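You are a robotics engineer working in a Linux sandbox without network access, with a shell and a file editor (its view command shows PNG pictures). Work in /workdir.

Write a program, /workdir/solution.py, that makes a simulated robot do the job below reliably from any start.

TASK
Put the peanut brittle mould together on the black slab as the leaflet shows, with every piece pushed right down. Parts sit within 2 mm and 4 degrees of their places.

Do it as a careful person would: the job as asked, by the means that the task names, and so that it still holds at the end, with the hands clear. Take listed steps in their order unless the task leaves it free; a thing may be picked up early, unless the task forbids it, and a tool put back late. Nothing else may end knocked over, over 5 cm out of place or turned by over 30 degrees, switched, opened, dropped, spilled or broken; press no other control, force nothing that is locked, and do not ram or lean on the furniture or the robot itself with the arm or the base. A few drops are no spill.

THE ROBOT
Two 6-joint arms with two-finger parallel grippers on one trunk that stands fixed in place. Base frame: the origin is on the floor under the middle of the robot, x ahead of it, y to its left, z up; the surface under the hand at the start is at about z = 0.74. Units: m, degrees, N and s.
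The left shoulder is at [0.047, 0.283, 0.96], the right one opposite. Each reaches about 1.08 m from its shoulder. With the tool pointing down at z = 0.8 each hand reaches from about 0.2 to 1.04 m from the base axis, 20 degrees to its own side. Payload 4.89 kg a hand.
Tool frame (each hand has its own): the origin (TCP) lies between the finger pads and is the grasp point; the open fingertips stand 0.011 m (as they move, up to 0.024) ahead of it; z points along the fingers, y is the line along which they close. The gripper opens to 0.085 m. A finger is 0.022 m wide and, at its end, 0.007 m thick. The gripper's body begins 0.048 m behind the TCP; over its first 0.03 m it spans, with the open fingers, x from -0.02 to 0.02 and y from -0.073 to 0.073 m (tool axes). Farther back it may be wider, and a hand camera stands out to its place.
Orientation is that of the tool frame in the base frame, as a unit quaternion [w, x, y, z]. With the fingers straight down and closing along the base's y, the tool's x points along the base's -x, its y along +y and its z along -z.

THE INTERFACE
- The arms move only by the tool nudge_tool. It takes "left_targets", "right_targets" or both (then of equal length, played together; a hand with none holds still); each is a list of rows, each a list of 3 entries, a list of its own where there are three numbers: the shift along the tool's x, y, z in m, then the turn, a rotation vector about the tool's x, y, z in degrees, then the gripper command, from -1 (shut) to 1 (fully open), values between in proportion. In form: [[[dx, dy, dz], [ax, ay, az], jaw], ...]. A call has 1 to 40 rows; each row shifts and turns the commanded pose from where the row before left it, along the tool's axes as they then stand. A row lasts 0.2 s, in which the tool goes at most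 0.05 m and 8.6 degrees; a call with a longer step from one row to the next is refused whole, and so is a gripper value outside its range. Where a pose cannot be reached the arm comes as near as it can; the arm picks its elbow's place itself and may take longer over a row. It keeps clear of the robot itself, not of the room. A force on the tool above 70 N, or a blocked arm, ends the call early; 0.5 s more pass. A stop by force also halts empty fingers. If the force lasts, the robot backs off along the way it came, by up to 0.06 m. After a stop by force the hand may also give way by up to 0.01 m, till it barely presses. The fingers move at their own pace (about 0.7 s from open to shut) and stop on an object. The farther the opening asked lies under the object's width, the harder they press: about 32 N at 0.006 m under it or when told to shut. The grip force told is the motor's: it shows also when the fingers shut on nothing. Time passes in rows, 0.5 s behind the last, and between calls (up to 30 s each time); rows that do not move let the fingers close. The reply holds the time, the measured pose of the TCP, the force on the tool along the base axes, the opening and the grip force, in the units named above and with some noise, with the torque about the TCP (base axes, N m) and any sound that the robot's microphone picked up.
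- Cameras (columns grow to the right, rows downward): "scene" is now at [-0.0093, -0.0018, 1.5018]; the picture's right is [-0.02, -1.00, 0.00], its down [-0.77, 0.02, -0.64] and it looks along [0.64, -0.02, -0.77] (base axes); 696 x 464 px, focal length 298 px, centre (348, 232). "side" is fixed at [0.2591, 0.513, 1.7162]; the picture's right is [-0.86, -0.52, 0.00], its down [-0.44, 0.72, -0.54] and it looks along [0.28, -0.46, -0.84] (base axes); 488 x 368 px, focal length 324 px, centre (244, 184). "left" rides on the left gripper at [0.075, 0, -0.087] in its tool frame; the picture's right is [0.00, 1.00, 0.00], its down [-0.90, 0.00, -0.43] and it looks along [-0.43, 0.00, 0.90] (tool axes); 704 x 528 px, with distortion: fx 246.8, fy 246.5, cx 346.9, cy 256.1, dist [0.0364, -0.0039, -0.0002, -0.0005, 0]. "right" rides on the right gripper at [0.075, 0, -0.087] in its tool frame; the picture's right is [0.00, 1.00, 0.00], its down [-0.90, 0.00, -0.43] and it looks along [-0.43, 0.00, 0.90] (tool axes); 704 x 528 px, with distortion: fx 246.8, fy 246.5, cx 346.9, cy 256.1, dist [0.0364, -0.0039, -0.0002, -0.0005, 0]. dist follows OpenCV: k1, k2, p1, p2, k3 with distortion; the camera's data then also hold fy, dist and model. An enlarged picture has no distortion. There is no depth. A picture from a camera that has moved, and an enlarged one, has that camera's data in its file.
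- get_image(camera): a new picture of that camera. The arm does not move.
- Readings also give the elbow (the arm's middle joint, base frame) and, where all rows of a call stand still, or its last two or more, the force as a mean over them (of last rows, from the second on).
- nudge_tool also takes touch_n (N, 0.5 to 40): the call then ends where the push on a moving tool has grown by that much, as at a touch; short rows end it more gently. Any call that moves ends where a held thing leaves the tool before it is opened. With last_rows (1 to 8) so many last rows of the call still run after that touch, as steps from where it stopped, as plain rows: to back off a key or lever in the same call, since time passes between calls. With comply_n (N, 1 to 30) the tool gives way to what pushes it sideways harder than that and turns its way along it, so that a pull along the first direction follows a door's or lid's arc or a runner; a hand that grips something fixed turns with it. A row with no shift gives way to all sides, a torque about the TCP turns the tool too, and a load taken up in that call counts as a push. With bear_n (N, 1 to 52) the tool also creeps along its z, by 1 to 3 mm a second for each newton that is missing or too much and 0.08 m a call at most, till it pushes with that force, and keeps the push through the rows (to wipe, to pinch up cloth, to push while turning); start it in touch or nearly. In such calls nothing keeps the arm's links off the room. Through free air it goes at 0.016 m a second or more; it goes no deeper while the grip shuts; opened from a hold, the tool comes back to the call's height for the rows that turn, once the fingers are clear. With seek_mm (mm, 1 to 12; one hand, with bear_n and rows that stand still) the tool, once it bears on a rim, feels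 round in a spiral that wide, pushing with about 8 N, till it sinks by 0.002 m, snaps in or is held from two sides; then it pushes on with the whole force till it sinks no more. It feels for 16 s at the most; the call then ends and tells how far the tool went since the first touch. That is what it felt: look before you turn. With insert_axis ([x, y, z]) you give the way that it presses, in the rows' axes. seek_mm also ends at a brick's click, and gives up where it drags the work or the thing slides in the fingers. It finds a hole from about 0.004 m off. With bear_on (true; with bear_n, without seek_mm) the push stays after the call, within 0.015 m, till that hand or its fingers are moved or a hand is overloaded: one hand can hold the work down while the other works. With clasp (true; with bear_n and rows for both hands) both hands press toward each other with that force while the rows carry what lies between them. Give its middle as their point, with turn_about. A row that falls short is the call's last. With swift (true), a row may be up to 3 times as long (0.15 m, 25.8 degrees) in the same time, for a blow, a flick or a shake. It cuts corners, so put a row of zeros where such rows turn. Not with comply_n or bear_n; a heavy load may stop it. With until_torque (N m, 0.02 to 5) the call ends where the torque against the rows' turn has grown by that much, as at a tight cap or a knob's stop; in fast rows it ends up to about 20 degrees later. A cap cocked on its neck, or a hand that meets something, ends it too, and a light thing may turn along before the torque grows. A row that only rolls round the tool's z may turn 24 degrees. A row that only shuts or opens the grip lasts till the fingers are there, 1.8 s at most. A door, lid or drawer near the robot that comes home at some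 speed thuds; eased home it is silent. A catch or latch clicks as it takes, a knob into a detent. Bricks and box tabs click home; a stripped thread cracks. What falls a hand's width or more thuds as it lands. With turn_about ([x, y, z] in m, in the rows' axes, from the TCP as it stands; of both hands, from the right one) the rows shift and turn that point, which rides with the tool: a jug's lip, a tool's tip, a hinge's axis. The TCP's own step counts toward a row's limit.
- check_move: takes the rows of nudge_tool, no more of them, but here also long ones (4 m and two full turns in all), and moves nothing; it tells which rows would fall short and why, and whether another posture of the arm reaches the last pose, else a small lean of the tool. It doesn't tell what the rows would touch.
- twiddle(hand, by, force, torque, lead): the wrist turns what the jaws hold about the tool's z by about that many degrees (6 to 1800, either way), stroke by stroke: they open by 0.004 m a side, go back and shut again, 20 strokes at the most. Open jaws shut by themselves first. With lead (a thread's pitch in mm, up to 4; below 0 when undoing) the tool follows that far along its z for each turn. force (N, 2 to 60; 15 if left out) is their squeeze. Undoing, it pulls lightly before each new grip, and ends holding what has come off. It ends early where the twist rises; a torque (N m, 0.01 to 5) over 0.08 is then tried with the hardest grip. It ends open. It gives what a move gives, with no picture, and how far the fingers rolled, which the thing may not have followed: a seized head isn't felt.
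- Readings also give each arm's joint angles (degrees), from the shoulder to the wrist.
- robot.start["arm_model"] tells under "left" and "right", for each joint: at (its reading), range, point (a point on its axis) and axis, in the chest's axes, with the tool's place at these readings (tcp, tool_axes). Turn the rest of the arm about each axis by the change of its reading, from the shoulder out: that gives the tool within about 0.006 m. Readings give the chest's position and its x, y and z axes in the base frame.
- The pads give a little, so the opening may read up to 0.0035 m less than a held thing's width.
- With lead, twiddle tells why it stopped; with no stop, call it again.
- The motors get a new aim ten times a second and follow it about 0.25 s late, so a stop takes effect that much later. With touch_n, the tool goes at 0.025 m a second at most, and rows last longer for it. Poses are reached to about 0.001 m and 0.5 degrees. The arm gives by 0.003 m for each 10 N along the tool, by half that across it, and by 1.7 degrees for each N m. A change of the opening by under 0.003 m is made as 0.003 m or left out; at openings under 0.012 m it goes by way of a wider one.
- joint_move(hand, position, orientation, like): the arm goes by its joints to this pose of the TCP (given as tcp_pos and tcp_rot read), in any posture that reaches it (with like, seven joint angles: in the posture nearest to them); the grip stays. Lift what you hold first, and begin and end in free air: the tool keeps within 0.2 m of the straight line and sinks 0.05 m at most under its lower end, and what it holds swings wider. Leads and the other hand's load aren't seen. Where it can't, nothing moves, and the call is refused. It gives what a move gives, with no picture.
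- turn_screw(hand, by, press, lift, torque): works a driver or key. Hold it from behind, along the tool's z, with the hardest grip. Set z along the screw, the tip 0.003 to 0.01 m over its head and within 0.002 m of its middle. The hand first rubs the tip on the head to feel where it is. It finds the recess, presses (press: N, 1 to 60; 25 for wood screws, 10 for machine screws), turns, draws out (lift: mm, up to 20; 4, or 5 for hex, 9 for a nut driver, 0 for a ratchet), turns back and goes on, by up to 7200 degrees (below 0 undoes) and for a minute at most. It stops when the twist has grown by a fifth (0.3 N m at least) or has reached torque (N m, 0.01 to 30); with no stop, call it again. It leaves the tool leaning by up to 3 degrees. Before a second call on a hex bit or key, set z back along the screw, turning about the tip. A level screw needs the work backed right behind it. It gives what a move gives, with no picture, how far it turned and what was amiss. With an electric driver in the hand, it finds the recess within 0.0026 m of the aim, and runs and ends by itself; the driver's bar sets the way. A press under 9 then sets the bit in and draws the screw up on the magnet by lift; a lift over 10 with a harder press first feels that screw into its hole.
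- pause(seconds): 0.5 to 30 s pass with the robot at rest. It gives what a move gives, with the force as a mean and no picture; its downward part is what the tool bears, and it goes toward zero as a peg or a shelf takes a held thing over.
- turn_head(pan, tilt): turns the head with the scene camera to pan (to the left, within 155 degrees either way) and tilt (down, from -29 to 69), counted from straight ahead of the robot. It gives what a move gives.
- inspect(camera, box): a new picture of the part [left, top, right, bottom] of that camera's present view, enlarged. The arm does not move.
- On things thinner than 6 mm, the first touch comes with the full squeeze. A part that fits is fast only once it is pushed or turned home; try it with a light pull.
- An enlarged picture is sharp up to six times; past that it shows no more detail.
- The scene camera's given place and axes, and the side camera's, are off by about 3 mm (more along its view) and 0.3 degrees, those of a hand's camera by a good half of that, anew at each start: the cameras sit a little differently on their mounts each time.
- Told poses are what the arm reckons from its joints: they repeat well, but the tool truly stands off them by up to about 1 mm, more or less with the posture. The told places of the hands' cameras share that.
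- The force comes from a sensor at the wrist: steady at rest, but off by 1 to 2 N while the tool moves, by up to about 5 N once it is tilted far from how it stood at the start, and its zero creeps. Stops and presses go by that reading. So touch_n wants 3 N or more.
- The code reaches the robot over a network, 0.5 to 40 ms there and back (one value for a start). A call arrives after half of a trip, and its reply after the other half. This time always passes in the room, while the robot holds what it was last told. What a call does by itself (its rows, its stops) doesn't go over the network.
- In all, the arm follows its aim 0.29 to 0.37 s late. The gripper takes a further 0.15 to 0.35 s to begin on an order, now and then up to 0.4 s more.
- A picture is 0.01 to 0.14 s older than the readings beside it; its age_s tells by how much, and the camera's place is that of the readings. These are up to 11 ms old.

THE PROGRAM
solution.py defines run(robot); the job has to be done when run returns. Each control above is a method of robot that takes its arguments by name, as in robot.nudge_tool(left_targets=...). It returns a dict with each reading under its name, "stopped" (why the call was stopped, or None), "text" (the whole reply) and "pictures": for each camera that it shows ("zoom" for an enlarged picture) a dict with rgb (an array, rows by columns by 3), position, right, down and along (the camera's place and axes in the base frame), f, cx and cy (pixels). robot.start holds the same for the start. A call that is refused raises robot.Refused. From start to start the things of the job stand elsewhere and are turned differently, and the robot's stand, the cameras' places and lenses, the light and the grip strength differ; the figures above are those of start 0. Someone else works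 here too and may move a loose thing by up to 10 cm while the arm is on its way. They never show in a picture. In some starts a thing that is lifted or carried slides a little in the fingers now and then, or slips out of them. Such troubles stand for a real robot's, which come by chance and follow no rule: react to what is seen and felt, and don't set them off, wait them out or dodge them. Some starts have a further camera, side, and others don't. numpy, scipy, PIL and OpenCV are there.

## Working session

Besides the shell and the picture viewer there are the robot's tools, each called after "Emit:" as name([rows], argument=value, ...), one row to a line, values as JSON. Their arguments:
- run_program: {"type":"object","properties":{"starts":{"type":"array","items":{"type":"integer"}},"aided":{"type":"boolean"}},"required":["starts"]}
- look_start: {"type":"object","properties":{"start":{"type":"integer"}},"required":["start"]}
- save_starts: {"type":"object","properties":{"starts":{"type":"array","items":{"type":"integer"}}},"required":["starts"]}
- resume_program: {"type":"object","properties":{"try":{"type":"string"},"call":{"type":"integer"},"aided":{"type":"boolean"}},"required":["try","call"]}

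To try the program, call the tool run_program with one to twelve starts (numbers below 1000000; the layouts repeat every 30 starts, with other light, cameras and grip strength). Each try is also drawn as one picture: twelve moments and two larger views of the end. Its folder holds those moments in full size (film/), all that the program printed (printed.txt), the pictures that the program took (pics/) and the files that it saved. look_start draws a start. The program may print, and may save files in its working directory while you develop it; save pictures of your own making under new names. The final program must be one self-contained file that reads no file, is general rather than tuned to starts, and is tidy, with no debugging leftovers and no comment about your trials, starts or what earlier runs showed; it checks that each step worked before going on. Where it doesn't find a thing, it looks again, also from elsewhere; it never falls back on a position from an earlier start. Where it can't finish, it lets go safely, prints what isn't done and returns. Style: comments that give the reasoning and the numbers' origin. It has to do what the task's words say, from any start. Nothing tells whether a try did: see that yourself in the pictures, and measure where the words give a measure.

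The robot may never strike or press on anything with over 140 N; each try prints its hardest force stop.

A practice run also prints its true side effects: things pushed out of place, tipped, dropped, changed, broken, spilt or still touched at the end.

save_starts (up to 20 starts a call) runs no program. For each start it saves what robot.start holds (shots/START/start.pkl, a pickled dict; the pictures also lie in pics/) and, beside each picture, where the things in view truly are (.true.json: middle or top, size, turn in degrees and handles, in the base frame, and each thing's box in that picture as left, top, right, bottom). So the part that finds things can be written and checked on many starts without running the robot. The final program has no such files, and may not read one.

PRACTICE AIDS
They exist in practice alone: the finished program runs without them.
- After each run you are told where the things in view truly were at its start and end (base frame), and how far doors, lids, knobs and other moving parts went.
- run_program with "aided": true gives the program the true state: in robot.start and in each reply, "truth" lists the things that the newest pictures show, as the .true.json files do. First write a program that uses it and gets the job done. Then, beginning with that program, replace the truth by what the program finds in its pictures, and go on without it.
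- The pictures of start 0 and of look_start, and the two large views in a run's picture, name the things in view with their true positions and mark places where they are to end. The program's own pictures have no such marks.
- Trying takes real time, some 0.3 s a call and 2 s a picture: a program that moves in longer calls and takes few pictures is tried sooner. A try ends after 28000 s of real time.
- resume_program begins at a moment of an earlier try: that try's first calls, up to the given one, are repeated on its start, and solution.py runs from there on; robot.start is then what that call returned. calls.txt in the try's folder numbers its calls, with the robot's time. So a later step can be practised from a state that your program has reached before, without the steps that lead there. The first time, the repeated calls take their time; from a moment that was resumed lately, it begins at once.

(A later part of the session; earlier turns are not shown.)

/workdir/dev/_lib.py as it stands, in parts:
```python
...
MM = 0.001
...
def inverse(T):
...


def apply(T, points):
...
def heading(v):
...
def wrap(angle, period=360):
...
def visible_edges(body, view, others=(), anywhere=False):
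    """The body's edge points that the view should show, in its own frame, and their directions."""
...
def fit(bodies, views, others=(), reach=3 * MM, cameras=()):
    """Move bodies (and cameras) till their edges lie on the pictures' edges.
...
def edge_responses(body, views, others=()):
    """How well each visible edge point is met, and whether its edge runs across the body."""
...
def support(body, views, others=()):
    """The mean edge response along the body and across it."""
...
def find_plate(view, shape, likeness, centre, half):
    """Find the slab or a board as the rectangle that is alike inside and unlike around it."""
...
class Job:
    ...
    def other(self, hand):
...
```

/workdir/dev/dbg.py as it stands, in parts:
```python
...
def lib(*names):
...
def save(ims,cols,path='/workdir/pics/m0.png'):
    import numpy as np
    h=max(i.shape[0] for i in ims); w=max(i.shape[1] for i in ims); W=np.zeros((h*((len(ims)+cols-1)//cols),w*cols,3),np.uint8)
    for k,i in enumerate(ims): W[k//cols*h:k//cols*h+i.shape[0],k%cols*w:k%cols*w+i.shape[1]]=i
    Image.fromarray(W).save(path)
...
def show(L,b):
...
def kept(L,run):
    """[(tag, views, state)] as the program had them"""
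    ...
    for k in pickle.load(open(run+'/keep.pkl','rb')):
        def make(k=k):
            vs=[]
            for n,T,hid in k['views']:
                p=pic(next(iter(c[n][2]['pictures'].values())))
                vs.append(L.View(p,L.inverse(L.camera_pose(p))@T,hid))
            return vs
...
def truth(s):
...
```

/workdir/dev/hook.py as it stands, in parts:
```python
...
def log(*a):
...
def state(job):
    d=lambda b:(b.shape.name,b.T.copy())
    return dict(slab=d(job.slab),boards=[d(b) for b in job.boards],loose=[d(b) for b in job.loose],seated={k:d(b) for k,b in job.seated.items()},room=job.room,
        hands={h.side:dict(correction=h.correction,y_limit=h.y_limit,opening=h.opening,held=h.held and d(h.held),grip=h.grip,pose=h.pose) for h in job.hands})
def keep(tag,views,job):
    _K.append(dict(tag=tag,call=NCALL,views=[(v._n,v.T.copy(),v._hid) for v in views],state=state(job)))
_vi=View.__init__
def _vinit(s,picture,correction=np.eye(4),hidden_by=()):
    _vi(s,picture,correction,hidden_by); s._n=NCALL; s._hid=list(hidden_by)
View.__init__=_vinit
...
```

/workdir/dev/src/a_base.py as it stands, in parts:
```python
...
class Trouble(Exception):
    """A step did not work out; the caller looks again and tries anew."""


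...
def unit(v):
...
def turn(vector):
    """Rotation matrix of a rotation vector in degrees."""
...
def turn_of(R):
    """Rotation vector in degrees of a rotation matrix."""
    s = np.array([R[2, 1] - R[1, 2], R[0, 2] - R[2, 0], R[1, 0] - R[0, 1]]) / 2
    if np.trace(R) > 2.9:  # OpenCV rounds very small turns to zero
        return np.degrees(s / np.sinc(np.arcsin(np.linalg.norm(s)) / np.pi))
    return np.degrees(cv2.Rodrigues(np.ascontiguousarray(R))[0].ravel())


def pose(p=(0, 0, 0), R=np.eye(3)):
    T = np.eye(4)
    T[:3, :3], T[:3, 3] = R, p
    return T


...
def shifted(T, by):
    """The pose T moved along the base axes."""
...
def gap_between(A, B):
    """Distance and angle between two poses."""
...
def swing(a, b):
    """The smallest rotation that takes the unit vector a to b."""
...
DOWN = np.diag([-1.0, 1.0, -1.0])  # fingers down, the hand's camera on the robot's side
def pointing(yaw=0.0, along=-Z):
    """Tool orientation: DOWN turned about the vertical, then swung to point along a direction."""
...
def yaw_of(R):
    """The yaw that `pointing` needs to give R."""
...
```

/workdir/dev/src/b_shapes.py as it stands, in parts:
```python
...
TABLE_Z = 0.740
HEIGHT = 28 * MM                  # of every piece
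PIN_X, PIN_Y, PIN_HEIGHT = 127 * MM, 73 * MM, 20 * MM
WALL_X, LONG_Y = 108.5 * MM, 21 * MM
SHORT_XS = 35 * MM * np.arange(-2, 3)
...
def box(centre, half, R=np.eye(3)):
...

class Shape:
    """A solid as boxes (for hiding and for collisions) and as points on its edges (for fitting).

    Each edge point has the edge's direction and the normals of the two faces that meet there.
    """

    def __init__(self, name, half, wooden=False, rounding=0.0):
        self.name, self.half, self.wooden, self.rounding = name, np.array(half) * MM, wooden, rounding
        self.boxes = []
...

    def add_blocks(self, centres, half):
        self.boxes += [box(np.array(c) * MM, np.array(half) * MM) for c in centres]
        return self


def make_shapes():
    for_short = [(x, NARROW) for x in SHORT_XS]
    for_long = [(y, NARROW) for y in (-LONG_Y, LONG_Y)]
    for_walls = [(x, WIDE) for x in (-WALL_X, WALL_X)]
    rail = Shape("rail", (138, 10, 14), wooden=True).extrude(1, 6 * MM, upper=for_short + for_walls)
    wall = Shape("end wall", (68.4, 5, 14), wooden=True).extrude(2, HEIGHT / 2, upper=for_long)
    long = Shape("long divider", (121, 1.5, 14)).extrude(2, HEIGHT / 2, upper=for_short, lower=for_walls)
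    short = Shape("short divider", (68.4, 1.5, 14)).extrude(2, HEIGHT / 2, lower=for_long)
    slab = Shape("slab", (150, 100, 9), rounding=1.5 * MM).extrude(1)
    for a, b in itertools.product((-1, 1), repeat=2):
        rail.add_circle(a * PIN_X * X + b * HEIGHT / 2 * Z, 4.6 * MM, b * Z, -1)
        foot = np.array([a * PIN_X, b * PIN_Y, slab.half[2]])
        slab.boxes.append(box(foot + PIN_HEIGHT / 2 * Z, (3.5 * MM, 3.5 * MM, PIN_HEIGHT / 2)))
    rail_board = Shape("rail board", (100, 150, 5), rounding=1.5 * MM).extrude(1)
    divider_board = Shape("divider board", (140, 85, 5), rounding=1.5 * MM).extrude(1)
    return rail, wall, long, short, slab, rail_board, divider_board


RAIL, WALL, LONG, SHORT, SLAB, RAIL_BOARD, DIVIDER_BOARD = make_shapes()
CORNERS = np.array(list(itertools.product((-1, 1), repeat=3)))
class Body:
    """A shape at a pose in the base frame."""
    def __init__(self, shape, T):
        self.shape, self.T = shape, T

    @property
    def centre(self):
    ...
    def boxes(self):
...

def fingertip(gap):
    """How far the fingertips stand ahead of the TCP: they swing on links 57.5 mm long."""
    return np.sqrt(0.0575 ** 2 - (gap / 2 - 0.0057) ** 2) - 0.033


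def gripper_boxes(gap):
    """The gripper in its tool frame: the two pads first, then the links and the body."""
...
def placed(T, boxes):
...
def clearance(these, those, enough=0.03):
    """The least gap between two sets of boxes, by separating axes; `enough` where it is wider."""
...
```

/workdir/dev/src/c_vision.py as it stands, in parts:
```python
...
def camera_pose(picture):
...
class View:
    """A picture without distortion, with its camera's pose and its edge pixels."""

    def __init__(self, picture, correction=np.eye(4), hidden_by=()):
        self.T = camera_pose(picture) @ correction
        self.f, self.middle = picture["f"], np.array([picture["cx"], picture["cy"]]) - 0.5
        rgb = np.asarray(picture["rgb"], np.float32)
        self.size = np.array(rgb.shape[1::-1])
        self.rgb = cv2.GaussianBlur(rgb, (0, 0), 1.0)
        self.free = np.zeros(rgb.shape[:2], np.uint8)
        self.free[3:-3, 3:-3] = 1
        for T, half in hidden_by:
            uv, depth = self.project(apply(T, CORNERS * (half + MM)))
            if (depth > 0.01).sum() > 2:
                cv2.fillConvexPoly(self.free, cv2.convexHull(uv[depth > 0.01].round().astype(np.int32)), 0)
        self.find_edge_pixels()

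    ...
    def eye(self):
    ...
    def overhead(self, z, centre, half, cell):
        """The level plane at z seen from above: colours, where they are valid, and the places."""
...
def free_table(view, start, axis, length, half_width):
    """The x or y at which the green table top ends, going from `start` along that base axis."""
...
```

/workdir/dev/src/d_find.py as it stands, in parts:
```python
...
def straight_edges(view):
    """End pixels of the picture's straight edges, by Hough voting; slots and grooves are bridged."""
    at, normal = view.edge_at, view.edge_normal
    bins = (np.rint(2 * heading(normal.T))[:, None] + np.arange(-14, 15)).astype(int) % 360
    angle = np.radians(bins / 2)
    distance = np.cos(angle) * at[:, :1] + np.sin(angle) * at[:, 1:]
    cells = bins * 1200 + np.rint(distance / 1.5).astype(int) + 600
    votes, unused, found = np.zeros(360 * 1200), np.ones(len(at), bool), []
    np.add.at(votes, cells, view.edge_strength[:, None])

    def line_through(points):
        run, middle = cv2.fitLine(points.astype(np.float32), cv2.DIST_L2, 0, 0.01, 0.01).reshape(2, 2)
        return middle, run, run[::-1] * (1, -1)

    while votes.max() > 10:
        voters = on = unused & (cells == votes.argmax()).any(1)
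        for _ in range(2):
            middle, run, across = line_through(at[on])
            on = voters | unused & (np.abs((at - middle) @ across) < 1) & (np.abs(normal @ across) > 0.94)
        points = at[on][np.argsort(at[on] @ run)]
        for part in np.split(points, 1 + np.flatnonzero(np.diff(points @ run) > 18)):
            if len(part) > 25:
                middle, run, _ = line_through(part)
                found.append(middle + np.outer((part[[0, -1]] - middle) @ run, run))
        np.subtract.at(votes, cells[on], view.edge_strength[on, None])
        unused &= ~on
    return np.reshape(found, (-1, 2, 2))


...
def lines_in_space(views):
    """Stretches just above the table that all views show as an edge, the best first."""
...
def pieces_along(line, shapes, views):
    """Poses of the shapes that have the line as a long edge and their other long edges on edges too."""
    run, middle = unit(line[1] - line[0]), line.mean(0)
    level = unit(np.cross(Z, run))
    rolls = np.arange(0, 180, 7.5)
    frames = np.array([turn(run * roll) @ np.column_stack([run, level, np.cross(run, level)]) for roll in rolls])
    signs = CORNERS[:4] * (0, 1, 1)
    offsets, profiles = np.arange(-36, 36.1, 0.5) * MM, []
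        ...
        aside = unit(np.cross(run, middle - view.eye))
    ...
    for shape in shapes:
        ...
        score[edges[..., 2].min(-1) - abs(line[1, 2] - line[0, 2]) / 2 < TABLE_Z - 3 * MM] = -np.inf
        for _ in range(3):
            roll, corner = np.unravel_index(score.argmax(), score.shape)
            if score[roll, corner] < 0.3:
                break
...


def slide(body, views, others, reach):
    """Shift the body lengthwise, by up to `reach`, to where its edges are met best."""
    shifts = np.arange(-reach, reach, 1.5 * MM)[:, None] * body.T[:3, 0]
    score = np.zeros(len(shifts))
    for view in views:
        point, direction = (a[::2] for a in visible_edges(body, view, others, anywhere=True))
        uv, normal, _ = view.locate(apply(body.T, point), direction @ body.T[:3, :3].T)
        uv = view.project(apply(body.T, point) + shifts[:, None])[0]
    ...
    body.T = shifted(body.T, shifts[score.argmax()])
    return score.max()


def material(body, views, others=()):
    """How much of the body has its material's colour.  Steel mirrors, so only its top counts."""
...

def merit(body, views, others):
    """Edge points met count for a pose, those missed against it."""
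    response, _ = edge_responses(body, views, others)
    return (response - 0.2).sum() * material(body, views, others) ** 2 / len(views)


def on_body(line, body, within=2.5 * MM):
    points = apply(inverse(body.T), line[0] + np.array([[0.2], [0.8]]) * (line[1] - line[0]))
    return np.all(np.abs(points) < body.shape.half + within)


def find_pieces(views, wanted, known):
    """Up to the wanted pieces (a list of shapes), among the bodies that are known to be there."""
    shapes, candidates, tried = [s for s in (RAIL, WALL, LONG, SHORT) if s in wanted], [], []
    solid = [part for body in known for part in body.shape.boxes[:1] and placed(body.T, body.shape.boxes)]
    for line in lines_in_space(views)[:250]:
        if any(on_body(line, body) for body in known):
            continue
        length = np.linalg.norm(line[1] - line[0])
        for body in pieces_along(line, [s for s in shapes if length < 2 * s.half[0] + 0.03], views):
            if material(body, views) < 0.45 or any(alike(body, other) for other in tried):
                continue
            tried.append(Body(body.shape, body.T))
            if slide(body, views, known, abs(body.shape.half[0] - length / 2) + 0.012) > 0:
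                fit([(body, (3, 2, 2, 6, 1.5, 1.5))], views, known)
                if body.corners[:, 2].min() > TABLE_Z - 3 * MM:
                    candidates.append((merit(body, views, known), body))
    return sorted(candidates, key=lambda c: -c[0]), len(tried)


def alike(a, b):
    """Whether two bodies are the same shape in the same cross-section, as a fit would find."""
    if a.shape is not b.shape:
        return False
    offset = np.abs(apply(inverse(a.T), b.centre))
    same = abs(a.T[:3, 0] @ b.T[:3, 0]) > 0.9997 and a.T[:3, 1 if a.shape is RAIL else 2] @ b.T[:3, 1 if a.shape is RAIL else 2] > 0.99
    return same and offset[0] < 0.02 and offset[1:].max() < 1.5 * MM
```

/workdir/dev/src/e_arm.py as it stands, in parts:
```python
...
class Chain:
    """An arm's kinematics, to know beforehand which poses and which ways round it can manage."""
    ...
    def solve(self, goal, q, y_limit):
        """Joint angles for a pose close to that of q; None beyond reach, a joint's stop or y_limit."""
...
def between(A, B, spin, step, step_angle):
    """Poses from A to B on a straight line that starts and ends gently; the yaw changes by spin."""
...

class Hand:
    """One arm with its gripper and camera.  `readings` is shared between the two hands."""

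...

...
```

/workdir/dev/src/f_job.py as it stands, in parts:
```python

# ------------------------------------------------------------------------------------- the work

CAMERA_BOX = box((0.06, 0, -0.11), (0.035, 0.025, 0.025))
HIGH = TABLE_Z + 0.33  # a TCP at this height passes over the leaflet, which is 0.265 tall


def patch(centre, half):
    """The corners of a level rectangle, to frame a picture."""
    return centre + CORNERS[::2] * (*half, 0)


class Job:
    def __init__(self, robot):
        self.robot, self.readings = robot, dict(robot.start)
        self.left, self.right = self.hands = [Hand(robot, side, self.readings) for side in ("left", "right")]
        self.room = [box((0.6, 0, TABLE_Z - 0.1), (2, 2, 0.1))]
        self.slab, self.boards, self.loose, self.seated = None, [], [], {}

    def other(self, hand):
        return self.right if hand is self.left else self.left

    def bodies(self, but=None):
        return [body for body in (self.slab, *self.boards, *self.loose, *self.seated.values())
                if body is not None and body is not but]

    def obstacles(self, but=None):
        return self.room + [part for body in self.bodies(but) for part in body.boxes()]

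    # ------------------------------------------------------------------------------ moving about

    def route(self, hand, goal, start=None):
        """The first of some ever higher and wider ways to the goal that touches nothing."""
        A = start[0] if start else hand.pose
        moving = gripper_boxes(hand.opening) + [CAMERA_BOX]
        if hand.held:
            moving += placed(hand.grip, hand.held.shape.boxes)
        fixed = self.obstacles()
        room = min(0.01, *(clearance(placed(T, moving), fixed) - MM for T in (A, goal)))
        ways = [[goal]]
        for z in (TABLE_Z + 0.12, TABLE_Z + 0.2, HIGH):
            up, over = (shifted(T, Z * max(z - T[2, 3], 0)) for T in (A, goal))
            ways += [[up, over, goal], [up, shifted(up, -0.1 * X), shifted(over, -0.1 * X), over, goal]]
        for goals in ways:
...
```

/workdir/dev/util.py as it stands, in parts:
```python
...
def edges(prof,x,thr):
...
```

View /workdir/pics/m0.png

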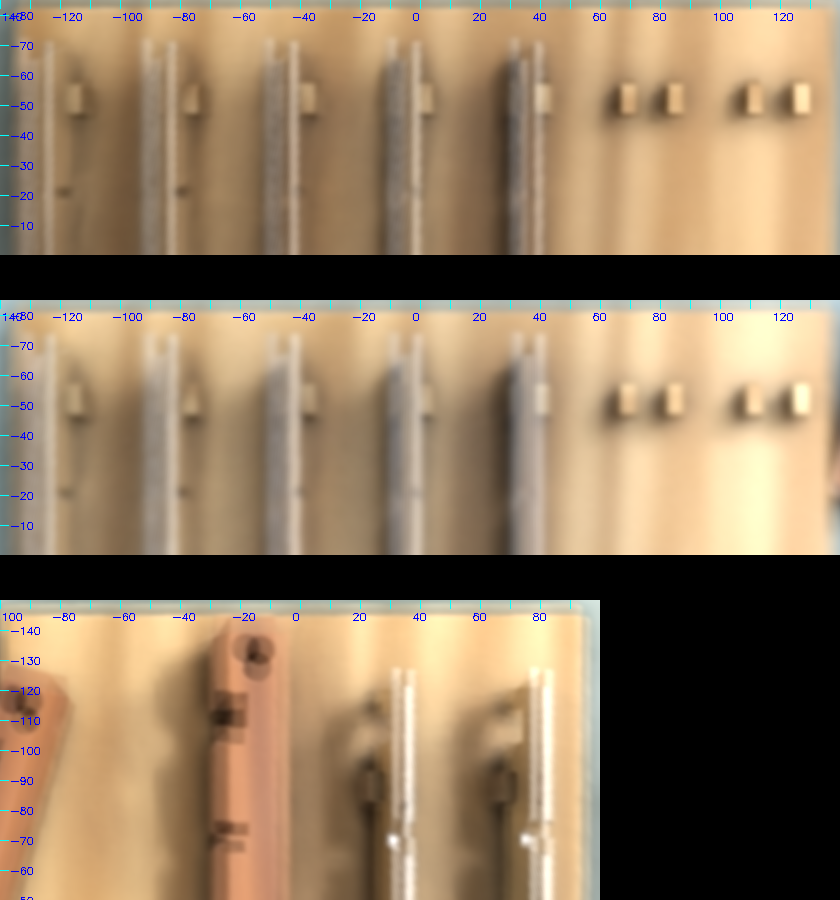

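```bash
cd /workdir/dev && python3 - <<'EOF'
s=open('src/b_shapes.py').read()
s=s.replace('''    def add_blocks(self, centres, half):
        self.boxes += [box(np.array(c) * MM, np.array(half) * MM) for c in centres]
        return self
''','''    def add_racks(self, xs, y, thickness):
        """The four small blocks that hold a piece upright on a board, at each of the xs (all in mm)."""
        for x, a, b in itertools.product(xs, (-1, 1), (-1, 1)):
            self.boxes.append(box(np.array([x + a * (thickness / 2 + 3), b * y, 10.5]) * MM, np.array([2.5, 5, 5.5]) * MM))
''')
s=s.replace('''    return rail, wall, long, short, slab''','''    rail_board.add_racks((30, 74), 88, 3)
    divider_board.add_racks(range(-120, 37, 39), 52, 3)
    divider_board.add_racks((77, 119), 52, 10)
    return rail, wall, long, short, slab''')
open('src/b_shapes.py','w').write(s)

s=open('src/d_find.py').read()
i=s.index('def merit(')
s=s[:i]+'''def merit(body, views, others):
    """Edge points met count for a pose and those missed against it; so does how it would rest."""
    response, across = edge_responses(body, views, others)
    gap = clearance(body.boxes(), [TABLE] + [part for other in others for part in other.boxes()])
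    if gap < -2.5 * MM or response[~across].sum() < 0.3 * (~across).sum() or response[across].sum() < 0.1 * across.sum():
        return 0
    roll = abs(wrap(heading(body.T[2, 1:3]), 90))
    rests = (1 if gap < 2.5 * MM else 0.7) * np.interp(roll, (3, 12, 20), (1, 0.88, 0.65))
    return rests * material(body, views, others) ** 2 * (response - 0.2).sum() / len(views) / body.shape.half[0] ** 0.5


def on_body(line, body, within=2.5 * MM):
    points = apply(inverse(body.T), line[0] + np.array([[0.2], [0.8]]) * (line[1] - line[0]))
    return np.all(np.abs(points) < body.shape.half + within)


def alike(a, b):
    """Whether two guesses would come to the same when slid and fitted."""
    relative = inverse(a.T) @ b.T
    notched = 1 if a.shape is RAIL else 2
    return (a.shape is b.shape and abs(relative[0, 0]) > 0.9997 and relative[notched, notched] > 0.99
            and np.all(np.abs(relative[:3, 3]) < (0.02, 1.5 * MM, 1.5 * MM)))


def find_pieces(views, shapes, known):
    """All pieces of these shapes that the views show among the known bodies, each with its merit."""
    candidates, tried, sure = [], [], list(known)
    for line in lines_in_space(views)[:200]:
        if any(on_body(line, body) for body in sure):
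            continue
        length, first = np.linalg.norm(line[1] - line[0]), len(candidates)
        for body in pieces_along(line, [shape for shape in shapes if length < 2 * shape.half[0] + 0.03], views):
            if any(alike(body, other) for other in tried) or material(body, views) < 0.45:
                continue
            tried.append(Body(body.shape, body.T))
            if slide(body, views, abs(body.shape.half[0] - length / 2) + 0.012) > 0.08:
                fit([(body, (3, 2, 2, 6, 1.5, 1.5))], views, known)
                body.merit = merit(body, views, known)
                candidates.append(body)
        sure += [body for body in candidates[first:] if body.merit > SURE]
    found = []
    for body in sorted(candidates, key=lambda body: -body.merit):
        if body.merit > LIKELY and all(clearance(body.boxes(), other.boxes()) > -1.5 * MM for other in found):
            body.merit = merit(body, views, known + found)
            found += [body] * (body.merit > LIKELY).item() if body.merit else []
    return found


SURE, LIKELY = 200, 60
'''
s=s.replace('''def slide(body, views, others, reach):
    """Shift the body lengthwise, by up to `reach`, to where its edges are met best."""
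    shifts = np.arange(-reach, reach, 1.5 * MM)[:, None] * body.T[:3, 0]
    score = np.zeros(len(shifts))
    for view in views:
        point, direction = (a[::2] for a in visible_edges(body, view, others, anywhere=True))
''','''def slide(body, views, reach):
    """Shift the body lengthwise, by up to `reach`, to where its edges are met best; tells how well."""
    shifts = np.arange(-reach, reach, 1.5 * MM)[:, None] * body.T[:3, 0]
    score, count = np.zeros(len(shifts)), 0
    for view in views:
        point, direction = (a[::2] for a in visible_edges(body, view, anywhere=True))
        count += len(point)
''').replace("    return score.max()\n","    return score.max() / count\n").replace("for _ in range(3):\n            roll, corner","for _ in range(2):\n            roll, corner").replace("if score[roll, corner] < 0.3:","if score[roll, corner] < 0.8:")
open('src/d_find.py','w').write(s)
s=open('src/b_shapes.py').read()
s=s.replace('''class Shape:''','''TABLE = box((0.6, 0, TABLE_Z - 0.1), (2, 2, 0.1))


class Shape:''')
s=s.replace("        self.shape, self.T = shape, T\n","        self.shape, self.T, self.merit = shape, T, 0\n")
open('src/b_shapes.py','w').write(s)
EOF
cat > t5.py <<'EOF'
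from dbg import *; L=lib(); from _lib import *
names={'rail':'grooved rail'}
for run in sys.argv[1:]:
  s=int(run.split('start')[1]); tr=truth(s)
  for tag,mk,st,n in kept(L,'/workdir/runs/'+run):
    if tag.startswith('survey'):
        vs=mk([st['room'][1]]); t=time.time(); slab=body(L,st['slab'])
        bd=find_plate(vs[0],RAIL_BOARD if 'left' in tag else DIVIDER_BOARD,yellowness,slab.centre[:2]+(0,.35 if 'left' in tag else -.35),(.3,.3))
        fit([(bd,(10,10,.01,.001,.001,3))],vs,reach=12*MM)
        c=find_pieces(vs,[RAIL,WALL,LONG,SHORT],[slab,bd]); print(s,tag,np.round(support(bd,vs),2),round(time.time()-t,1))
        for b in c:
            e=min((np.linalg.norm(b.centre-t['centre'])*1000,t['tilt']) for t in tr if t['name']==names.get(b.shape.name,b.shape.name))
            print('%6.1f'%b.merit,show(L,b),np.round([*support(b,vs,[slab,bd]+c),material(b,vs)],2),'err %.1f tilt %d'%e)
EOF
sed -i 's/def make(k=k):/def make(more=(),k=k):/; s/L.camera_pose(p))@T,hid))/L.camera_pose(p))@T,hid+list(more)))/' dbg.py
python3 t5.py 008_start1 008_start4
```

```text
1 survey_right [0.72 0.61] 14.1
 274.5 end wall      [ 572.9 -428.8  746.3] yaw   46.29 pitch  0.02 roll  88.78 [0.81 0.5  0.89] err 1.6 tilt 90
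 260.9 end wall      [ 641.1 -392.2  762.8] yaw   84.29 pitch  6.98 roll  -0.13 [0.59 0.49 0.98] err 1.6 tilt 7
 201.2 short divider [ 591.7 -185.3  765.1] yaw   -5.04 pitch -0.11 roll   2.80 [0.73 0.3  0.98] err 1.5 tilt 0
 197.4 short divider [ 585.2 -262.9  764.9] yaw   -5.07 pitch -0.17 roll -176.87 [0.68 0.17 0.98] err 1.9 tilt 0
 196.1 short divider [ 595.1 -146.6  765.3] yaw   -4.96 pitch -0.13 roll   2.01 [0.68 0.32 0.98] err 1.7 tilt 0
 191.9 short divider [ 588.1 -225.5  764.7] yaw   -4.90 pitch -0.15 roll  -3.54 [0.69 0.15 0.98] err 1.4 tilt 0
 160.8 short divider [ 598.3 -107.8  765.2] yaw  174.97 pitch  0.03 roll  -1.87 [0.62 0.23 0.98] err 1.8 tilt 0
1 survey_left [0.66 0.63] 9.8
 284.2 rail          [607.2 446.7 764.5] yaw   -1.04 pitch  0.05 roll 179.85 [0.57 0.38 0.98] err 0.9 tilt 0
 270.2 rail          [606.  394.3 764.7] yaw   -1.02 pitch  0.66 roll  -1.00 [0.63 0.41 0.98] err 0.8 tilt 0
 237.3 long divider  [604.6 302.1 764.3] yaw  179.12 pitch -0.19 roll   1.10 [0.62 0.35 0.98] err 0.6 tilt 0
 170.3 long divider  [605.1 346.1 763.9] yaw   -0.82 pitch  0.53 roll  -1.10 [0.56 0.25 0.98] err 0.2 tilt 0
  93.9 long divider  [629.2 479.6 753.4] yaw  179.22 pitch  0.22 roll 175.87 [0.48 0.31 0.69] err 136.2 tilt 0
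  92.0 long divider  [590.  483.7 760.9] yaw  179.26 pitch  0.40 roll  -0.30 [0.34 0.3  0.98] err 138.5 tilt 0
4 survey_right [0.79 0.67] 13.5
 291.7 end wall      [ 551.4 -551.7  753.2] yaw  147.83 pitch  0.20 roll   0.06 [0.73 0.47 0.98] err 1.1 tilt 0
 258.3 end wall      [ 496.3 -424.8  763.3] yaw    3.78 pitch -0.14 roll   0.04 [0.67 0.53 0.98] err 0.8 tilt 0
 204.3 short divider [ 575.8 -380.9  763. ] yaw -179.48 pitch  0.16 roll  -2.63 [0.7  0.16 0.98] err 1.3 tilt 0
 194.7 short divider [ 576.2 -263.5  762.3] yaw -179.30 pitch  0.32 roll  -1.51 [0.74 0.32 0.97] err 2.2 tilt 0
 172.7 short divider [ 575.5 -302.5  761.9] yaw    0.54 pitch -0.20 roll   1.98 [0.83 0.14 0.97] err 2.2 tilt 0
 170.8 short divider [ 576.  -342.1  762.2] yaw    0.53 pitch -0.51 roll -179.66 [0.71 0.1  0.98] err 2.1 tilt 0
 165.4 short divider [ 576.4 -224.6  762.2] yaw    0.36 pitch  0.16 roll   0.18 [0.76 0.2  0.97] err 2.7 tilt 0
4 survey_left [0.66 0.79] 6.9
 422.5 rail          [630.9 438.9 750.2] yaw -167.11 pitch -0.10 roll  87.82 [0.62 0.6  0.99] err 2.2 tilt 90
 336.1 rail          [597.5 305.8 763.8] yaw -179.18 pitch  0.06 roll -179.35 [0.59 0.47 0.98] err 0.5 tilt 0
 263.2 long divider  [597.9 257.5 762.6] yaw    0.87 pitch -0.07 roll  -0.60 [0.71 0.14 0.98] err 1.5 tilt 0
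 256.8 long divider  [599.  213.4 763.1] yaw    0.83 pitch -0.27 roll  -0.49 [0.68 0.26 0.98] err 1.5 tilt 0
  88.7 long divider  [619.2 571.4 758.5] yaw -179.16 pitch  2.33 roll -22.79 [0.43 0.19 0.98] err 314.1 tilt 0
  63.9 long divider  [626.6 120.6 769.2] yaw   -1.08 pitch -0.42 roll 149.51 [0.42 0.13 0.98] err 97.8 tilt 0
```

```bash
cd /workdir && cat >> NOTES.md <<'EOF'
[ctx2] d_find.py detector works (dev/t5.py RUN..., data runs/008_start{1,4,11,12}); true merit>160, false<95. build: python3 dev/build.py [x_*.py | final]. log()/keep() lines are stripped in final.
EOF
cd dev && python3 - <<'EOF'
s=open('src/d_find.py').read()
i=s.index('def merit(')
s=s[:i]+'''def merit(body, views, others):
    """Edge points met count for a pose and those missed against it; so does how it would rest."""
    response, across = edge_responses(body, views, others)
    gap = clearance(body.boxes(), [TABLE] + [part for other in others if other is not body for part in other.boxes()])
    if gap < -3 * MM or (response[~across] - 0.3).sum() <= 0 or (response[across] - 0.08).sum() <= 0:
        return 0.0
    roll = abs(heading(body.T[2, 2:0:-1]))
    rests = (1 if gap < 3 * MM else 0.7) * np.interp(abs(wrap(roll, 90)), (3, 12, 20), (1, 0.88, 0.65))
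    if roll > 135 and not body.shape.wooden:  # thin steel stands only in a rack or seat, right side up
        rests *= 0.7
    score = (response - 0.2).sum() / len(views) / np.sqrt(body.shape.half[0] / MM)
    return rests * material(body, views, others) ** 2 * score


def on_body(line, body, within=2.5 * MM):
    points = apply(inverse(body.T), line[0] + np.array([[0.2], [0.8]]) * (line[1] - line[0]))
    return np.all(np.abs(points) < body.shape.half + within)


def alike(a, b):
    """Whether two guesses would come to the same when slid and fitted."""
    relative = inverse(a.T) @ b.T
    notched = 1 if a.shape is RAIL else 2
    return (a.shape is b.shape and abs(relative[0, 0]) > 0.9997 and relative[notched, notched] > 0.99
            and np.all(np.abs(relative[:3, 3]) < (0.02, 1.5 * MM, 1.5 * MM)))


SURE, LIKELY = 6.5, 3.3  # merits: pieces in plain view reach 5 and more, shadows and grain up to 3


def find_pieces(views, shapes, known):
    """All pieces of these shapes that the views show among the known bodies, each with its merit."""
    candidates, tried, sure = [], [], list(known)
    for line in lines_in_space(views)[:200]:
        if any(on_body(line, body) for body in sure):
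            continue
        length, first = np.linalg.norm(line[1] - line[0]), len(candidates)
        for body in pieces_along(line, [shape for shape in shapes if length < 2 * shape.half[0] + 0.03], views):
            if any(alike(body, other) for other in tried) or material(body, views) < 0.45:
                continue
            tried.append(Body(body.shape, body.T))
            if slide(body, views, abs(body.shape.half[0] - length / 2) + 0.012) > 0.08:
                fit([(body, (3, 2, 2, 6, 1.5, 1.5))], views, known)
                body.merit = merit(body, views, known)
                candidates.append(body)
        sure += [body for body in candidates[first:] if body.merit > SURE]
    found = []
    for body in sorted(candidates, key=lambda body: -body.merit):
        if body.merit > LIKELY and all(clearance(body.boxes(), other.boxes()) > -1.5 * MM for other in found):
            found.append(body)
    return found


'''
open('src/d_find.py','w').write(s)

s=open('src/c_vision.py').read()
s=s.replace("def __init__(self, picture, correction=np.eye(4), hidden_by=()):","def __init__(self, picture, correction=np.eye(4), hidden_by=(), cast=1.0):")
s=s.replace('rgb = np.asarray(picture["rgb"], np.float32)','rgb = (np.asarray(picture["rgb"]) / cast).astype(np.float32)')
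open('src/c_vision.py','w').write(s)

s=open('src/b_shapes.py').read()
s=s.replace('''def fingertip(gap):''','''def envelope(body, margin):
    """A plain block round a body, to keep a fit away from that body's edges."""
    shape = Shape("envelope", (body.shape.half + margin) / MM)
    shape.boxes = [box((0, 0, 0), shape.half)]
    return Body(shape, body.T)


def fingertip(gap):''')
open('src/b_shapes.py','w').write(s)

s=open('src/a_base.py').read()
s=s.replace('''def pose(p=''','''def quaternion(R):
    vector = np.radians(turn_of(R))
    angle = np.linalg.norm(vector)
    return [float(np.cos(angle / 2)), *(vector * np.sinc(angle / 2 / np.pi) / 2).tolist()]


def pose(p=''')
s=s.replace('''    s = np.array([R[2, 1] - R[1, 2], R[0, 2] - R[2, 0], R[1, 0] - R[0, 1]]) / 2
    if np.trace(R) > 2.9:  # OpenCV rounds very small turns to zero
        return np.degrees(s / np.sinc(np.arcsin(np.linalg.norm(s)) / np.pi))
    return np.degrees(cv2.Rodrigues(np.ascontiguousarray(R))[0].ravel())
''','''    return Rotation.from_matrix(R).as_rotvec(degrees=True)
''')
i=s.index('def quaternion'); j=s.index('def pose(p=')
s=s[:i]+s[j:]
s=s.replace("import numpy as np\n","import numpy as np\nfrom scipy.spatial.transform import Rotation\n")
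open('src/a_base.py','w').write(s)

s=open('src/e_arm.py').read()
i=s.index('class Hand:')
s=s[:i]+'''CAMERA_BOX = box((0.06, 0, -0.11), (0.035, 0.025, 0.025))
FULL_GAP = 0.085


class Hand:
    """One arm with its gripper and camera.  `readings` is shared between the two hands."""

    def __init__(self, robot, side, readings):
        self.robot, self.side, self.readings = robot, side, readings
        self.outward = 1 if side == "left" else -1
        chest = pose(readings["chest position"], np.array(readings["chest axes"]).T)
        self.chain = Chain(readings["arm_model"][side], chest)
        self.opening = FULL_GAP       # as commanded
        self.y_limit = np.inf         # for the joints' middles, where a wall stands beside the arm
        self.lens = readings["pictures"][side]
        self.told_mount = inverse(self.pose) @ camera_pose(self.lens)
        self.correction = np.eye(4)   # from the camera's told pose to its true one
        self.cast = 1.0               # the camera's colour cast
        self.held, self.grip = None, None  # the piece in the fingers and its pose in the tool frame

    @property
    def pose(self):
        w, x, y, z = self.readings[self.side + "_tcp_rot"]
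        return pose(self.readings[self.side + "_tcp_pos"], Rotation.from_quat((x, y, z, w)).as_matrix())

    @property
    def joints(self):
        return np.array(self.readings[self.side + "_joint angles"])[self.chain.used]

    @property
    def gap(self):
        return self.readings[self.side + "_finger_gap"]

    @property
    def force(self):
        return np.array(self.readings[self.side + "_wrist_force"])

    @property
    def mount(self):
        return self.told_mount @ self.correction

    def boxes(self):
        """Gripper, camera and held piece in the tool frame."""
        load = placed(self.grip, self.held.shape.boxes) if self.held else []
        return gripper_boxes(max(self.gap, self.opening)) + [CAMERA_BOX] + load

    def plan(self, goals, step=0.04, start=None):
        """Row poses through the goals and the joint angles at the end; None if the arm can't do it."""
        A, q = start or (self.pose, self.joints)
        poses = []
        for B in goals:
            short = wrap(yaw_of(B[:3, :3]) - yaw_of(A[:3, :3]))
            for spin in (short, short - np.copysign(360, short)):  # the wrist has stops at 175
                leg, end = between(A, B, spin, step, 8.0), q
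                for T in leg:
                    end = self.chain.solve(T, end, self.y_limit)
                    if end is None:
                        break
                else:
                    break
            else:
                return None
            poses += leg
            A, q = B, end
        return poses, q

    def note(self, reply):
        """Take in a reply; a piece that has left the fingers is trouble."""
        self.readings.update(reply)
        if self.held:
            self.held.T = self.pose @ self.grip
            # A held 3 mm divider reads 2.9 mm.
            if self.gap < 0.4 * width_between_pads(self.held.shape, self.grip) or "left the tool" in (reply["stopped"] or ""):
                piece, self.held = self.held, None
                raise Trouble(f"a {piece.shape.name} slipped out of the fingers", piece.centre)
        return reply["stopped"]

    def play(self, poses, rest=0, **options):
        """Run the rows that lead through the poses, then `rest` still rows.  Returns why it stopped."""
        jaw = float(np.clip(2 * self.opening / FULL_GAP - 1, -1, 1))
        steps = [inverse(A) @ B for A, B in zip([self.pose] + poses, poses)] + [np.eye(4)] * rest
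        rows = [[S[:3, 3].tolist(), turn_of(S[:3, :3]).tolist(), jaw] for S in steps]
        for first in range(0, len(rows), 40):
            stopped = self.note(self.robot.nudge_tool(**{self.side + "_targets": rows[first:first + 40]}, **options))
            if stopped:
                return stopped
        return None

    def move(self, goal, step=0.02, rest=0, **options):
        way = self.plan([goal], step)
        if way is None:
            raise Trouble(f"the {self.side} arm cannot reach {goal[:3, 3].round(3)}")
        return self.play(way[0], rest, **options)

    def shift(self, by, **options):
        return self.move(shifted(self.pose, by), **options)

    def feel(self, by, force):
        """Go on until something pushes back; at 10 mm/s the arm's lag adds only about 10 N."""
        rows = int(np.linalg.norm(by) / (2 * MM)) + 1
        return self.play([shifted(self.pose, by * (k + 1) / rows) for k in range(rows)], touch_n=force)

    def settle(self, goal, across=0.15 * MM):
        """Go to a pose close by, finely.  Rows come in steps of 1 mm and 0.5 degrees; joint moves
        don't, but the joints stick a little, so the aim is moved on by what is still missing."""
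        aim = goal
        for _ in range(5):
            x, y, z, w = Rotation.from_matrix(aim[:3, :3]).as_quat().tolist()
            self.note(self.robot.joint_move(hand=self.side, position=aim[:3, 3].tolist(), orientation=[w, x, y, z],
                                            like=self.readings[self.side + "_joint angles"]))
            miss = inverse(self.pose) @ goal
            shift, twist = miss[:3, 3], turn_of(miss[:3, :3])
            log('   settle', (shift / MM).round(2), twist.round(2))
            if abs(shift[1]) < across and abs(shift[0]) < 0.4 * MM and abs(twist[2]) < 0.1:
                return
            aim = aim @ pose(0.7 * shift, turn(0.7 * twist))

    def set_opening(self, opening):
        self.opening = opening
        self.play([], rest=1)

    def aimed(self, eye, target):
        """The tool pose that puts the camera at `eye`, with the target well clear of the fingers."""
        R = pointing(0, target - eye) @ turn(Y * 9)
        return pose(eye - R @ self.mount[:3, 3], R)

    def look(self, points=None, hidden_by=()):
        """An enlarged picture that takes in the points, or the camera's whole view."""
        size = np.array(self.lens["rgb"].shape[1::-1])
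        corners = np.array([(0, 0), size])
        if points is not None:
            local = apply(inverse(self.pose @ self.mount), points)
            corners = local[:, :2] / local[:, 2:].clip(0.01) * self.lens["f"] + (self.lens["cx"], self.lens["cy"])
        low = corners.min(0).clip(0, size - 100)
        high = corners.max(0).clip(low + 100, size)
        reply = self.robot.inspect(camera=self.side, box=[int(v) for v in (*low, *high)])
        hidden_by = [*hidden_by, *placed(self.pose, gripper_boxes(self.gap))]
        return View(reply["pictures"]["zoom"], self.correction, hidden_by, self.cast)
'''
open('src/e_arm.py','w').write(s)

s=open('src/a_base.py').read()
s=s.replace('''    """A step did not work out; the caller looks again and tries anew."""
''','''    """A step did not work out; `where` is the place that needs a new look before the next try."""

    def __init__(self, what, where=None):
        super().__init__(what)
        self.where = where
''')
open('src/a_base.py','w').write(s)
EOF
cat > src/e_grasp.py <<'EOF'


# --------------------------------------------------------------------------------------- grasps
# A hold is the tool's pose in a piece's frame, a grip the piece's pose in the tool's frame.

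DEEP = 19.5 * MM   # fingertips this far down the piece still stay 8 mm above the slab
APART = 45 * MM    # two grippers on one piece: their links are 39 mm wide
# How far from its middle a piece may be held on its way into the mould.  A short divider's
# fingers must pass between the long ones, which leave them 8 mm to either side.
OFF_MIDDLE = {RAIL: 62 * MM, WALL: 22 * MM, LONG: 47 * MM, SHORT: 5 * MM}


def width_between_pads(shape, grip):
    return 2 * shape.half[np.abs(grip[1, :3]).argmax()]


def hold_on(shape, face, along, camera_side, depth):
    """The hold that comes down on a face, with the fingertips `depth` beyond it."""
    x, z = camera_side * X, -face
    y = np.cross(z, x)
    back = np.abs(face) @ shape.half - depth + fingertip(2 * np.abs(y) @ shape.half)
    return pose(along * X + back * face, np.column_stack([x, y, z]))


def face_held(grip):
    """The face of the piece that looks toward the hand."""
    axis = 1 + np.abs(grip[2, 1:3]).argmax()
    return -np.sign(grip[2, axis]) * np.eye(3)[axis]


def is_top(shape, face):
    return face[2] > 0.5 or (shape is RAIL and face[2] < -0.5)  # a rail is the same either way up


def ready_for_seat(shape, grip):
    return is_top(shape, face_held(grip)) and abs(inverse(grip)[0, 3]) < OFF_MIDDLE[shape]


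def squared(grip):
    """The grip once the pads have shut: they centre the piece and turn its faces flat to theirs."""
    axis = np.abs(grip[1, :3]).argmax()
    pinch = grip[:3, 3] - grip[:3, 0] * grip[0, 3] / grip[0, 0]  # where its axis passes the pads
    R = swing(grip[:3, axis] * np.sign(grip[1, axis]), Y)
    return pose(pinch * (1, 0, 1), R) @ pose(-pinch) @ grip


def grasps(piece, hand):
    """(cost, hold, opening) for all the ways to take a piece from above, the cheapest first."""
    shape, R = piece.shape, piece.T[:3, :3]
    reach = int((shape.half[0] - 0.012) / MM)
    places = [s * MM for s in (0, 10, 20, 33, 46, 56, 72, 90, 110) if s <= reach]
    options = []
    for face, along, camera_side in itertools.product((Y, -Y, Z, -Z), {*places, *(-s for s in places)}, (1, -1)):
        if (R @ face)[2] < 0.6:
            continue
        yaw = abs(yaw_of(R @ hold_on(shape, face, 0, camera_side, 0)[:3, :3]))
        cost = 3 * (1 - (R @ face)[2]) + (yaw / 180) ** 3 + abs(along) / 0.06
        if is_top(shape, face):
            cost += 8 * (abs(along) > OFF_MIDDLE[shape] - MM)  # two handovers to mend that
        elif abs(face[1]):
            cost += 4 + (APART - abs(along)).clip(0) / 0.02 + 8 * (APART - abs(along) > OFF_MIDDLE[shape] - MM)
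            # With its top toward the other hand the wrist needn't go to its stop for the handover.
            cost += 0.9 * (shape is not RAIL and camera_side * face[1] * hand.outward < 0)
        else:
            cost += 8
        width = 2 * shape.half[2 if face[1] else 1]
        for depth in (DEEP, 15 * MM, 8 * MM, 5 * MM, 0.0):
            if (depth < 10 * MM and not face[1]) or (depth == 0 and shape.wooden):
                continue  # only flat steel is too thin for more: 0 stands for "down to the ground"
            hold = hold_on(shape, face, along, camera_side, depth)
            pivot = pose(along * X)
            for lean, slack in itertools.product((0, -5, 5, -10, 10, -15, 15), (16 * MM, 10 * MM, 6 * MM)):
                if depth or not lean:
                    options.append((cost + (DEEP - depth) / 0.02 + (lean / 9) ** 2 + 0.006 / slack,
                                    pivot @ pose(R=turn(X * lean)) @ inverse(pivot) @ hold, width + slack))
    return sorted(options, key=lambda option: option[0])
EOF
python3 - <<'EOF'
s=open('/workdir/dev/src/f_job.py').read()
new='''

# ------------------------------------------------------------------------------------- the work

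HIGH = TABLE_Z + 0.33     # a TCP at this height passes over the leaflet, which is 0.265 tall
CARRY_Z = TABLE_Z + 0.065  # a carried piece's lowest point: 19 mm over the mould, and a short fall
# How far things may be off in a fit: mm along, then degrees about, their own axes.
ON_TABLE = (10, 10, 0.01, 0.001, 0.001, 3)
SURVEYED = (3, 2, 2, 3, 1, 1.5)
IN_MOULD = (0.7, 0.7, 0.1, 0.3, 0.05, 0.3)
UNMOVED = (0.1, 0.1, 0.05, 0.1, 0.02, 0.05)
IN_HAND = (3, 0.7, 1.5, 0.05, 0.5, 0.3)
ARM_ERROR = (1, 1, 1, 0.12, 0.12, 0.12)


class Seat:
    """A piece's place on the slab, and the kind of piece whose notches take its two ends."""

    def __init__(self, shape, x, y, yaw, bearer):
        self.shape, self.bearer = shape, bearer
        self.T = pose((x, y, SLAB.half[2] + HEIGHT / 2), turn(Z * yaw))
        self.entry = HEIGHT if bearer else PIN_HEIGHT  # it first meets something this far up


# The leaflet's order.  A rail's grooves are on its +y side, so these yaws turn them inward.
SEATS = ([Seat(RAIL, 0, PIN_Y, 180, None), Seat(RAIL, 0, -PIN_Y, 0, None)]
         + [Seat(WALL, x, 0, 90, RAIL) for x in (-WALL_X, WALL_X)]
         + [Seat(LONG, 0, y, 0, WALL) for y in (LONG_Y, -LONG_Y)]
         + [Seat(SHORT, x, 0, 90, RAIL) for x in SHORT_XS])


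def twins(shape):
    """The turns after which a piece looks the same."""
    return np.eye(4), pose(R=turn((Y if shape is RAIL else Z) * 180))


def patch(centre, half):
    """The corners of a level rectangle, to frame a picture."""
    return centre + CORNERS[::2] * (*half, 0)


class Workplace:
    """What is known to be on the table, how to move among it and how to look at it."""

    def __init__(self, robot):
        self.robot, self.readings = robot, dict(robot.start)
        self.left, self.right = self.hands = [Hand(robot, side, self.readings) for side in ("left", "right")]
        self.room, self.leaflet = [TABLE], []
        self.slab, self.boards, self.loose, self.seated = None, {}, [], {}
        self.surveys = 0

    def other(self, hand):
        return self.right if hand is self.left else self.left

    def hand_for(self, point):
        return self.left if point[1] > self.slab.centre[1] else self.right

    def bodies(self, but=None):
        return [body for body in (self.slab, *self.boards.values(), *self.loose, *self.seated.values())
                if body is not but]

    def obstacles(self, but=None):
        return self.room + self.leaflet + [part for body in self.bodies(but) for part in body.boxes()]

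    def missing(self, shape):
        at_hand = [*self.loose, *self.seated.values(), *(hand.held for hand in self.hands if hand.held)]
        return sum(seat.shape is shape for seat in SEATS) - sum(body.shape is shape for body in at_hand)

    def route(self, hand, goal):
        """The first of some ever higher and wider ways to the goal that touches nothing."""
        start, moving, other = hand.pose, hand.boxes(), self.other(hand)
        fixed = self.obstacles() + placed(other.pose, other.boxes())
        room = min(0.01, *(clearance(placed(T, moving), fixed) - MM for T in (start, goal)))
        ways = [[goal]]
        for z in (TABLE_Z + 0.12, TABLE_Z + 0.2, HIGH):
            up, over = (shifted(T, Z * max(z - T[2, 3], 0)) for T in (start, goal))
            ways += [[up, goal], [over, goal], [up, over, goal],
                     [up, shifted(up, -0.07 * X), shifted(over, -0.07 * X), over, goal]]
        for goals in ways:
            way = hand.plan(goals, 0.03 if hand.held else 0.045)
            if way and all(clearance(placed(T, moving), fixed, 0.011) > room for T in way[0]):
                return way[0]
        return None

    def travel(self, hand, *goals, rest=0):
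        """Go to the first of these poses that can be reached; the arm needs two rows to come to rest."""
        for goal in goals:
            way = hand.plan([goal]) and self.route(hand, goal)
            if way:
                stopped = hand.play(way, rest)
                if stopped or gap_between(hand.pose, goal)[0] > 0.01:
                    raise Trouble(f"the {hand.side} arm did not get there: {stopped}")
                return
        raise Trouble(f"no way for the {hand.side} arm to {goals[0][:3, 3].round(2)}")

    def park(self, hand):
        y = self.slab.centre[1] + (0.36 if hand is self.left else -0.5)
        if np.linalg.norm(hand.pose[:3, 3] - (0.42, y, HIGH)) > 0.05:
            self.travel(hand, *(pose((0.42, y - hand.outward * less, HIGH), DOWN) for less in (0, 0.04)))

    def view(self, hand, eye, target, half):
        """Look at a patch of the table from `eye`, or from nearer the arm's home if need be."""
        home = unit(np.array([0.5, 0.2 * hand.outward, HIGH + 0.1]) - eye)
        self.travel(hand, *(hand.aimed(eye + home * by, target) for by in np.arange(0, 0.25, 0.03)), rest=2)
        return hand.look(patch(target, half), self.leaflet)

    def find_slab(self):
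        """Roughly, with the head's camera; with the head turned if the first picture won't do."""
        picture = self.readings["pictures"]["scene"]
        grippers = [(T, half + 0.008) for hand in self.hands for T, half in placed(hand.pose, gripper_boxes(hand.gap))]
        for pan in (0, 20, -20, None):
            self.slab = find_plate(View(picture, hidden_by=grippers), SLAB, blackness, (0.65, 0), (0.35, 0.5))
            if self.slab:
                return
            if pan is None:
                raise Trouble("the slab is nowhere to be seen")
            self.robot.turn_head(pan=pan, tilt=50)
            picture = self.robot.get_image(camera="scene")["pictures"]["scene"]

    def refind_slab(self, hand):
        """From a wide view above it; what is on the slab has gone along with it."""
        self.travel(hand, pose((*self.slab.centre[:2] + (-0.03, 0.06 * hand.outward), HIGH), DOWN), rest=2)
        view = hand.look(hidden_by=self.leaflet)
        slab = find_plate(view, SLAB, blackness, self.slab.centre[:2], (0.3, 0.3)) or Body(SLAB, self.slab.T)
        fit([(slab, ON_TABLE)], [view], reach=15 * MM)
        for body in self.seated.values():
            body.T = slab.T @ inverse(self.slab.T) @ body.T
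        self.slab = slab
        return view

    def find_room(self):
        """The leaflet behind the slab and the wall left of the table; unseen, they count as close."""
        hand = self.left
        view = self.refind_slab(hand)
        x, y, _ = self.slab.centre
        front = free_table(view, self.slab.centre + 0.125 * X, 0, 0.2, 0.1) or x + 0.15
        self.leaflet = [box((front + 0.1, y, TABLE_Z + 0.135), (0.105, 0.27, 0.135))]
        self.travel(hand, pose((x - 0.08, y + 0.28, HIGH), DOWN), rest=2)
        edge = free_table(hand.look(), self.slab.centre + (-0.1, 0.47, 0), 1, 0.4, 0.15) or y + 0.55
        self.room.append(box((0.6, edge + 0.11, 1), (2, 0.1, 1)))
        hand.y_limit = edge - 0.045  # the wrist's housings are that thick
        log('room', round(front - x, 3), round(edge - y, 3))

    def calibrate(self):
        """Measure the slab and each camera's mounting: turning the hand tells the two apart."""
        views = {}
        for hand in self.hands:
            self.park(self.other(hand))
            views[hand] = []
            for yaw in (-90, 0, 90):
                R = pointing(yaw * hand.outward)
                self.travel(hand, pose(self.slab.centre + (-0.02, 0, 0.25) + (0.03 if yaw else 0) * R[:, 0], R), rest=2)
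                views[hand].append(hand.look(patch(self.slab.centre, (0.13, 0.17))))
            grey = np.median(views[hand][1].overhead(TABLE_Z + 0.018, self.slab.centre[:2], (0.06, 0.06), 2 * MM)[0], (0, 1))
            hand.cast = grey / grey.mean()
        corrections = fit([(self.slab, (3, 3, 0.3, 0.001, 0.001, 1))], sum(views.values(), []), reach=7 * MM,
                          cameras=[(group, (2, 2, 2.5, 0.2, 0.2, 0.2)) for group in views.values()])
        for hand, correction in zip(views, corrections):
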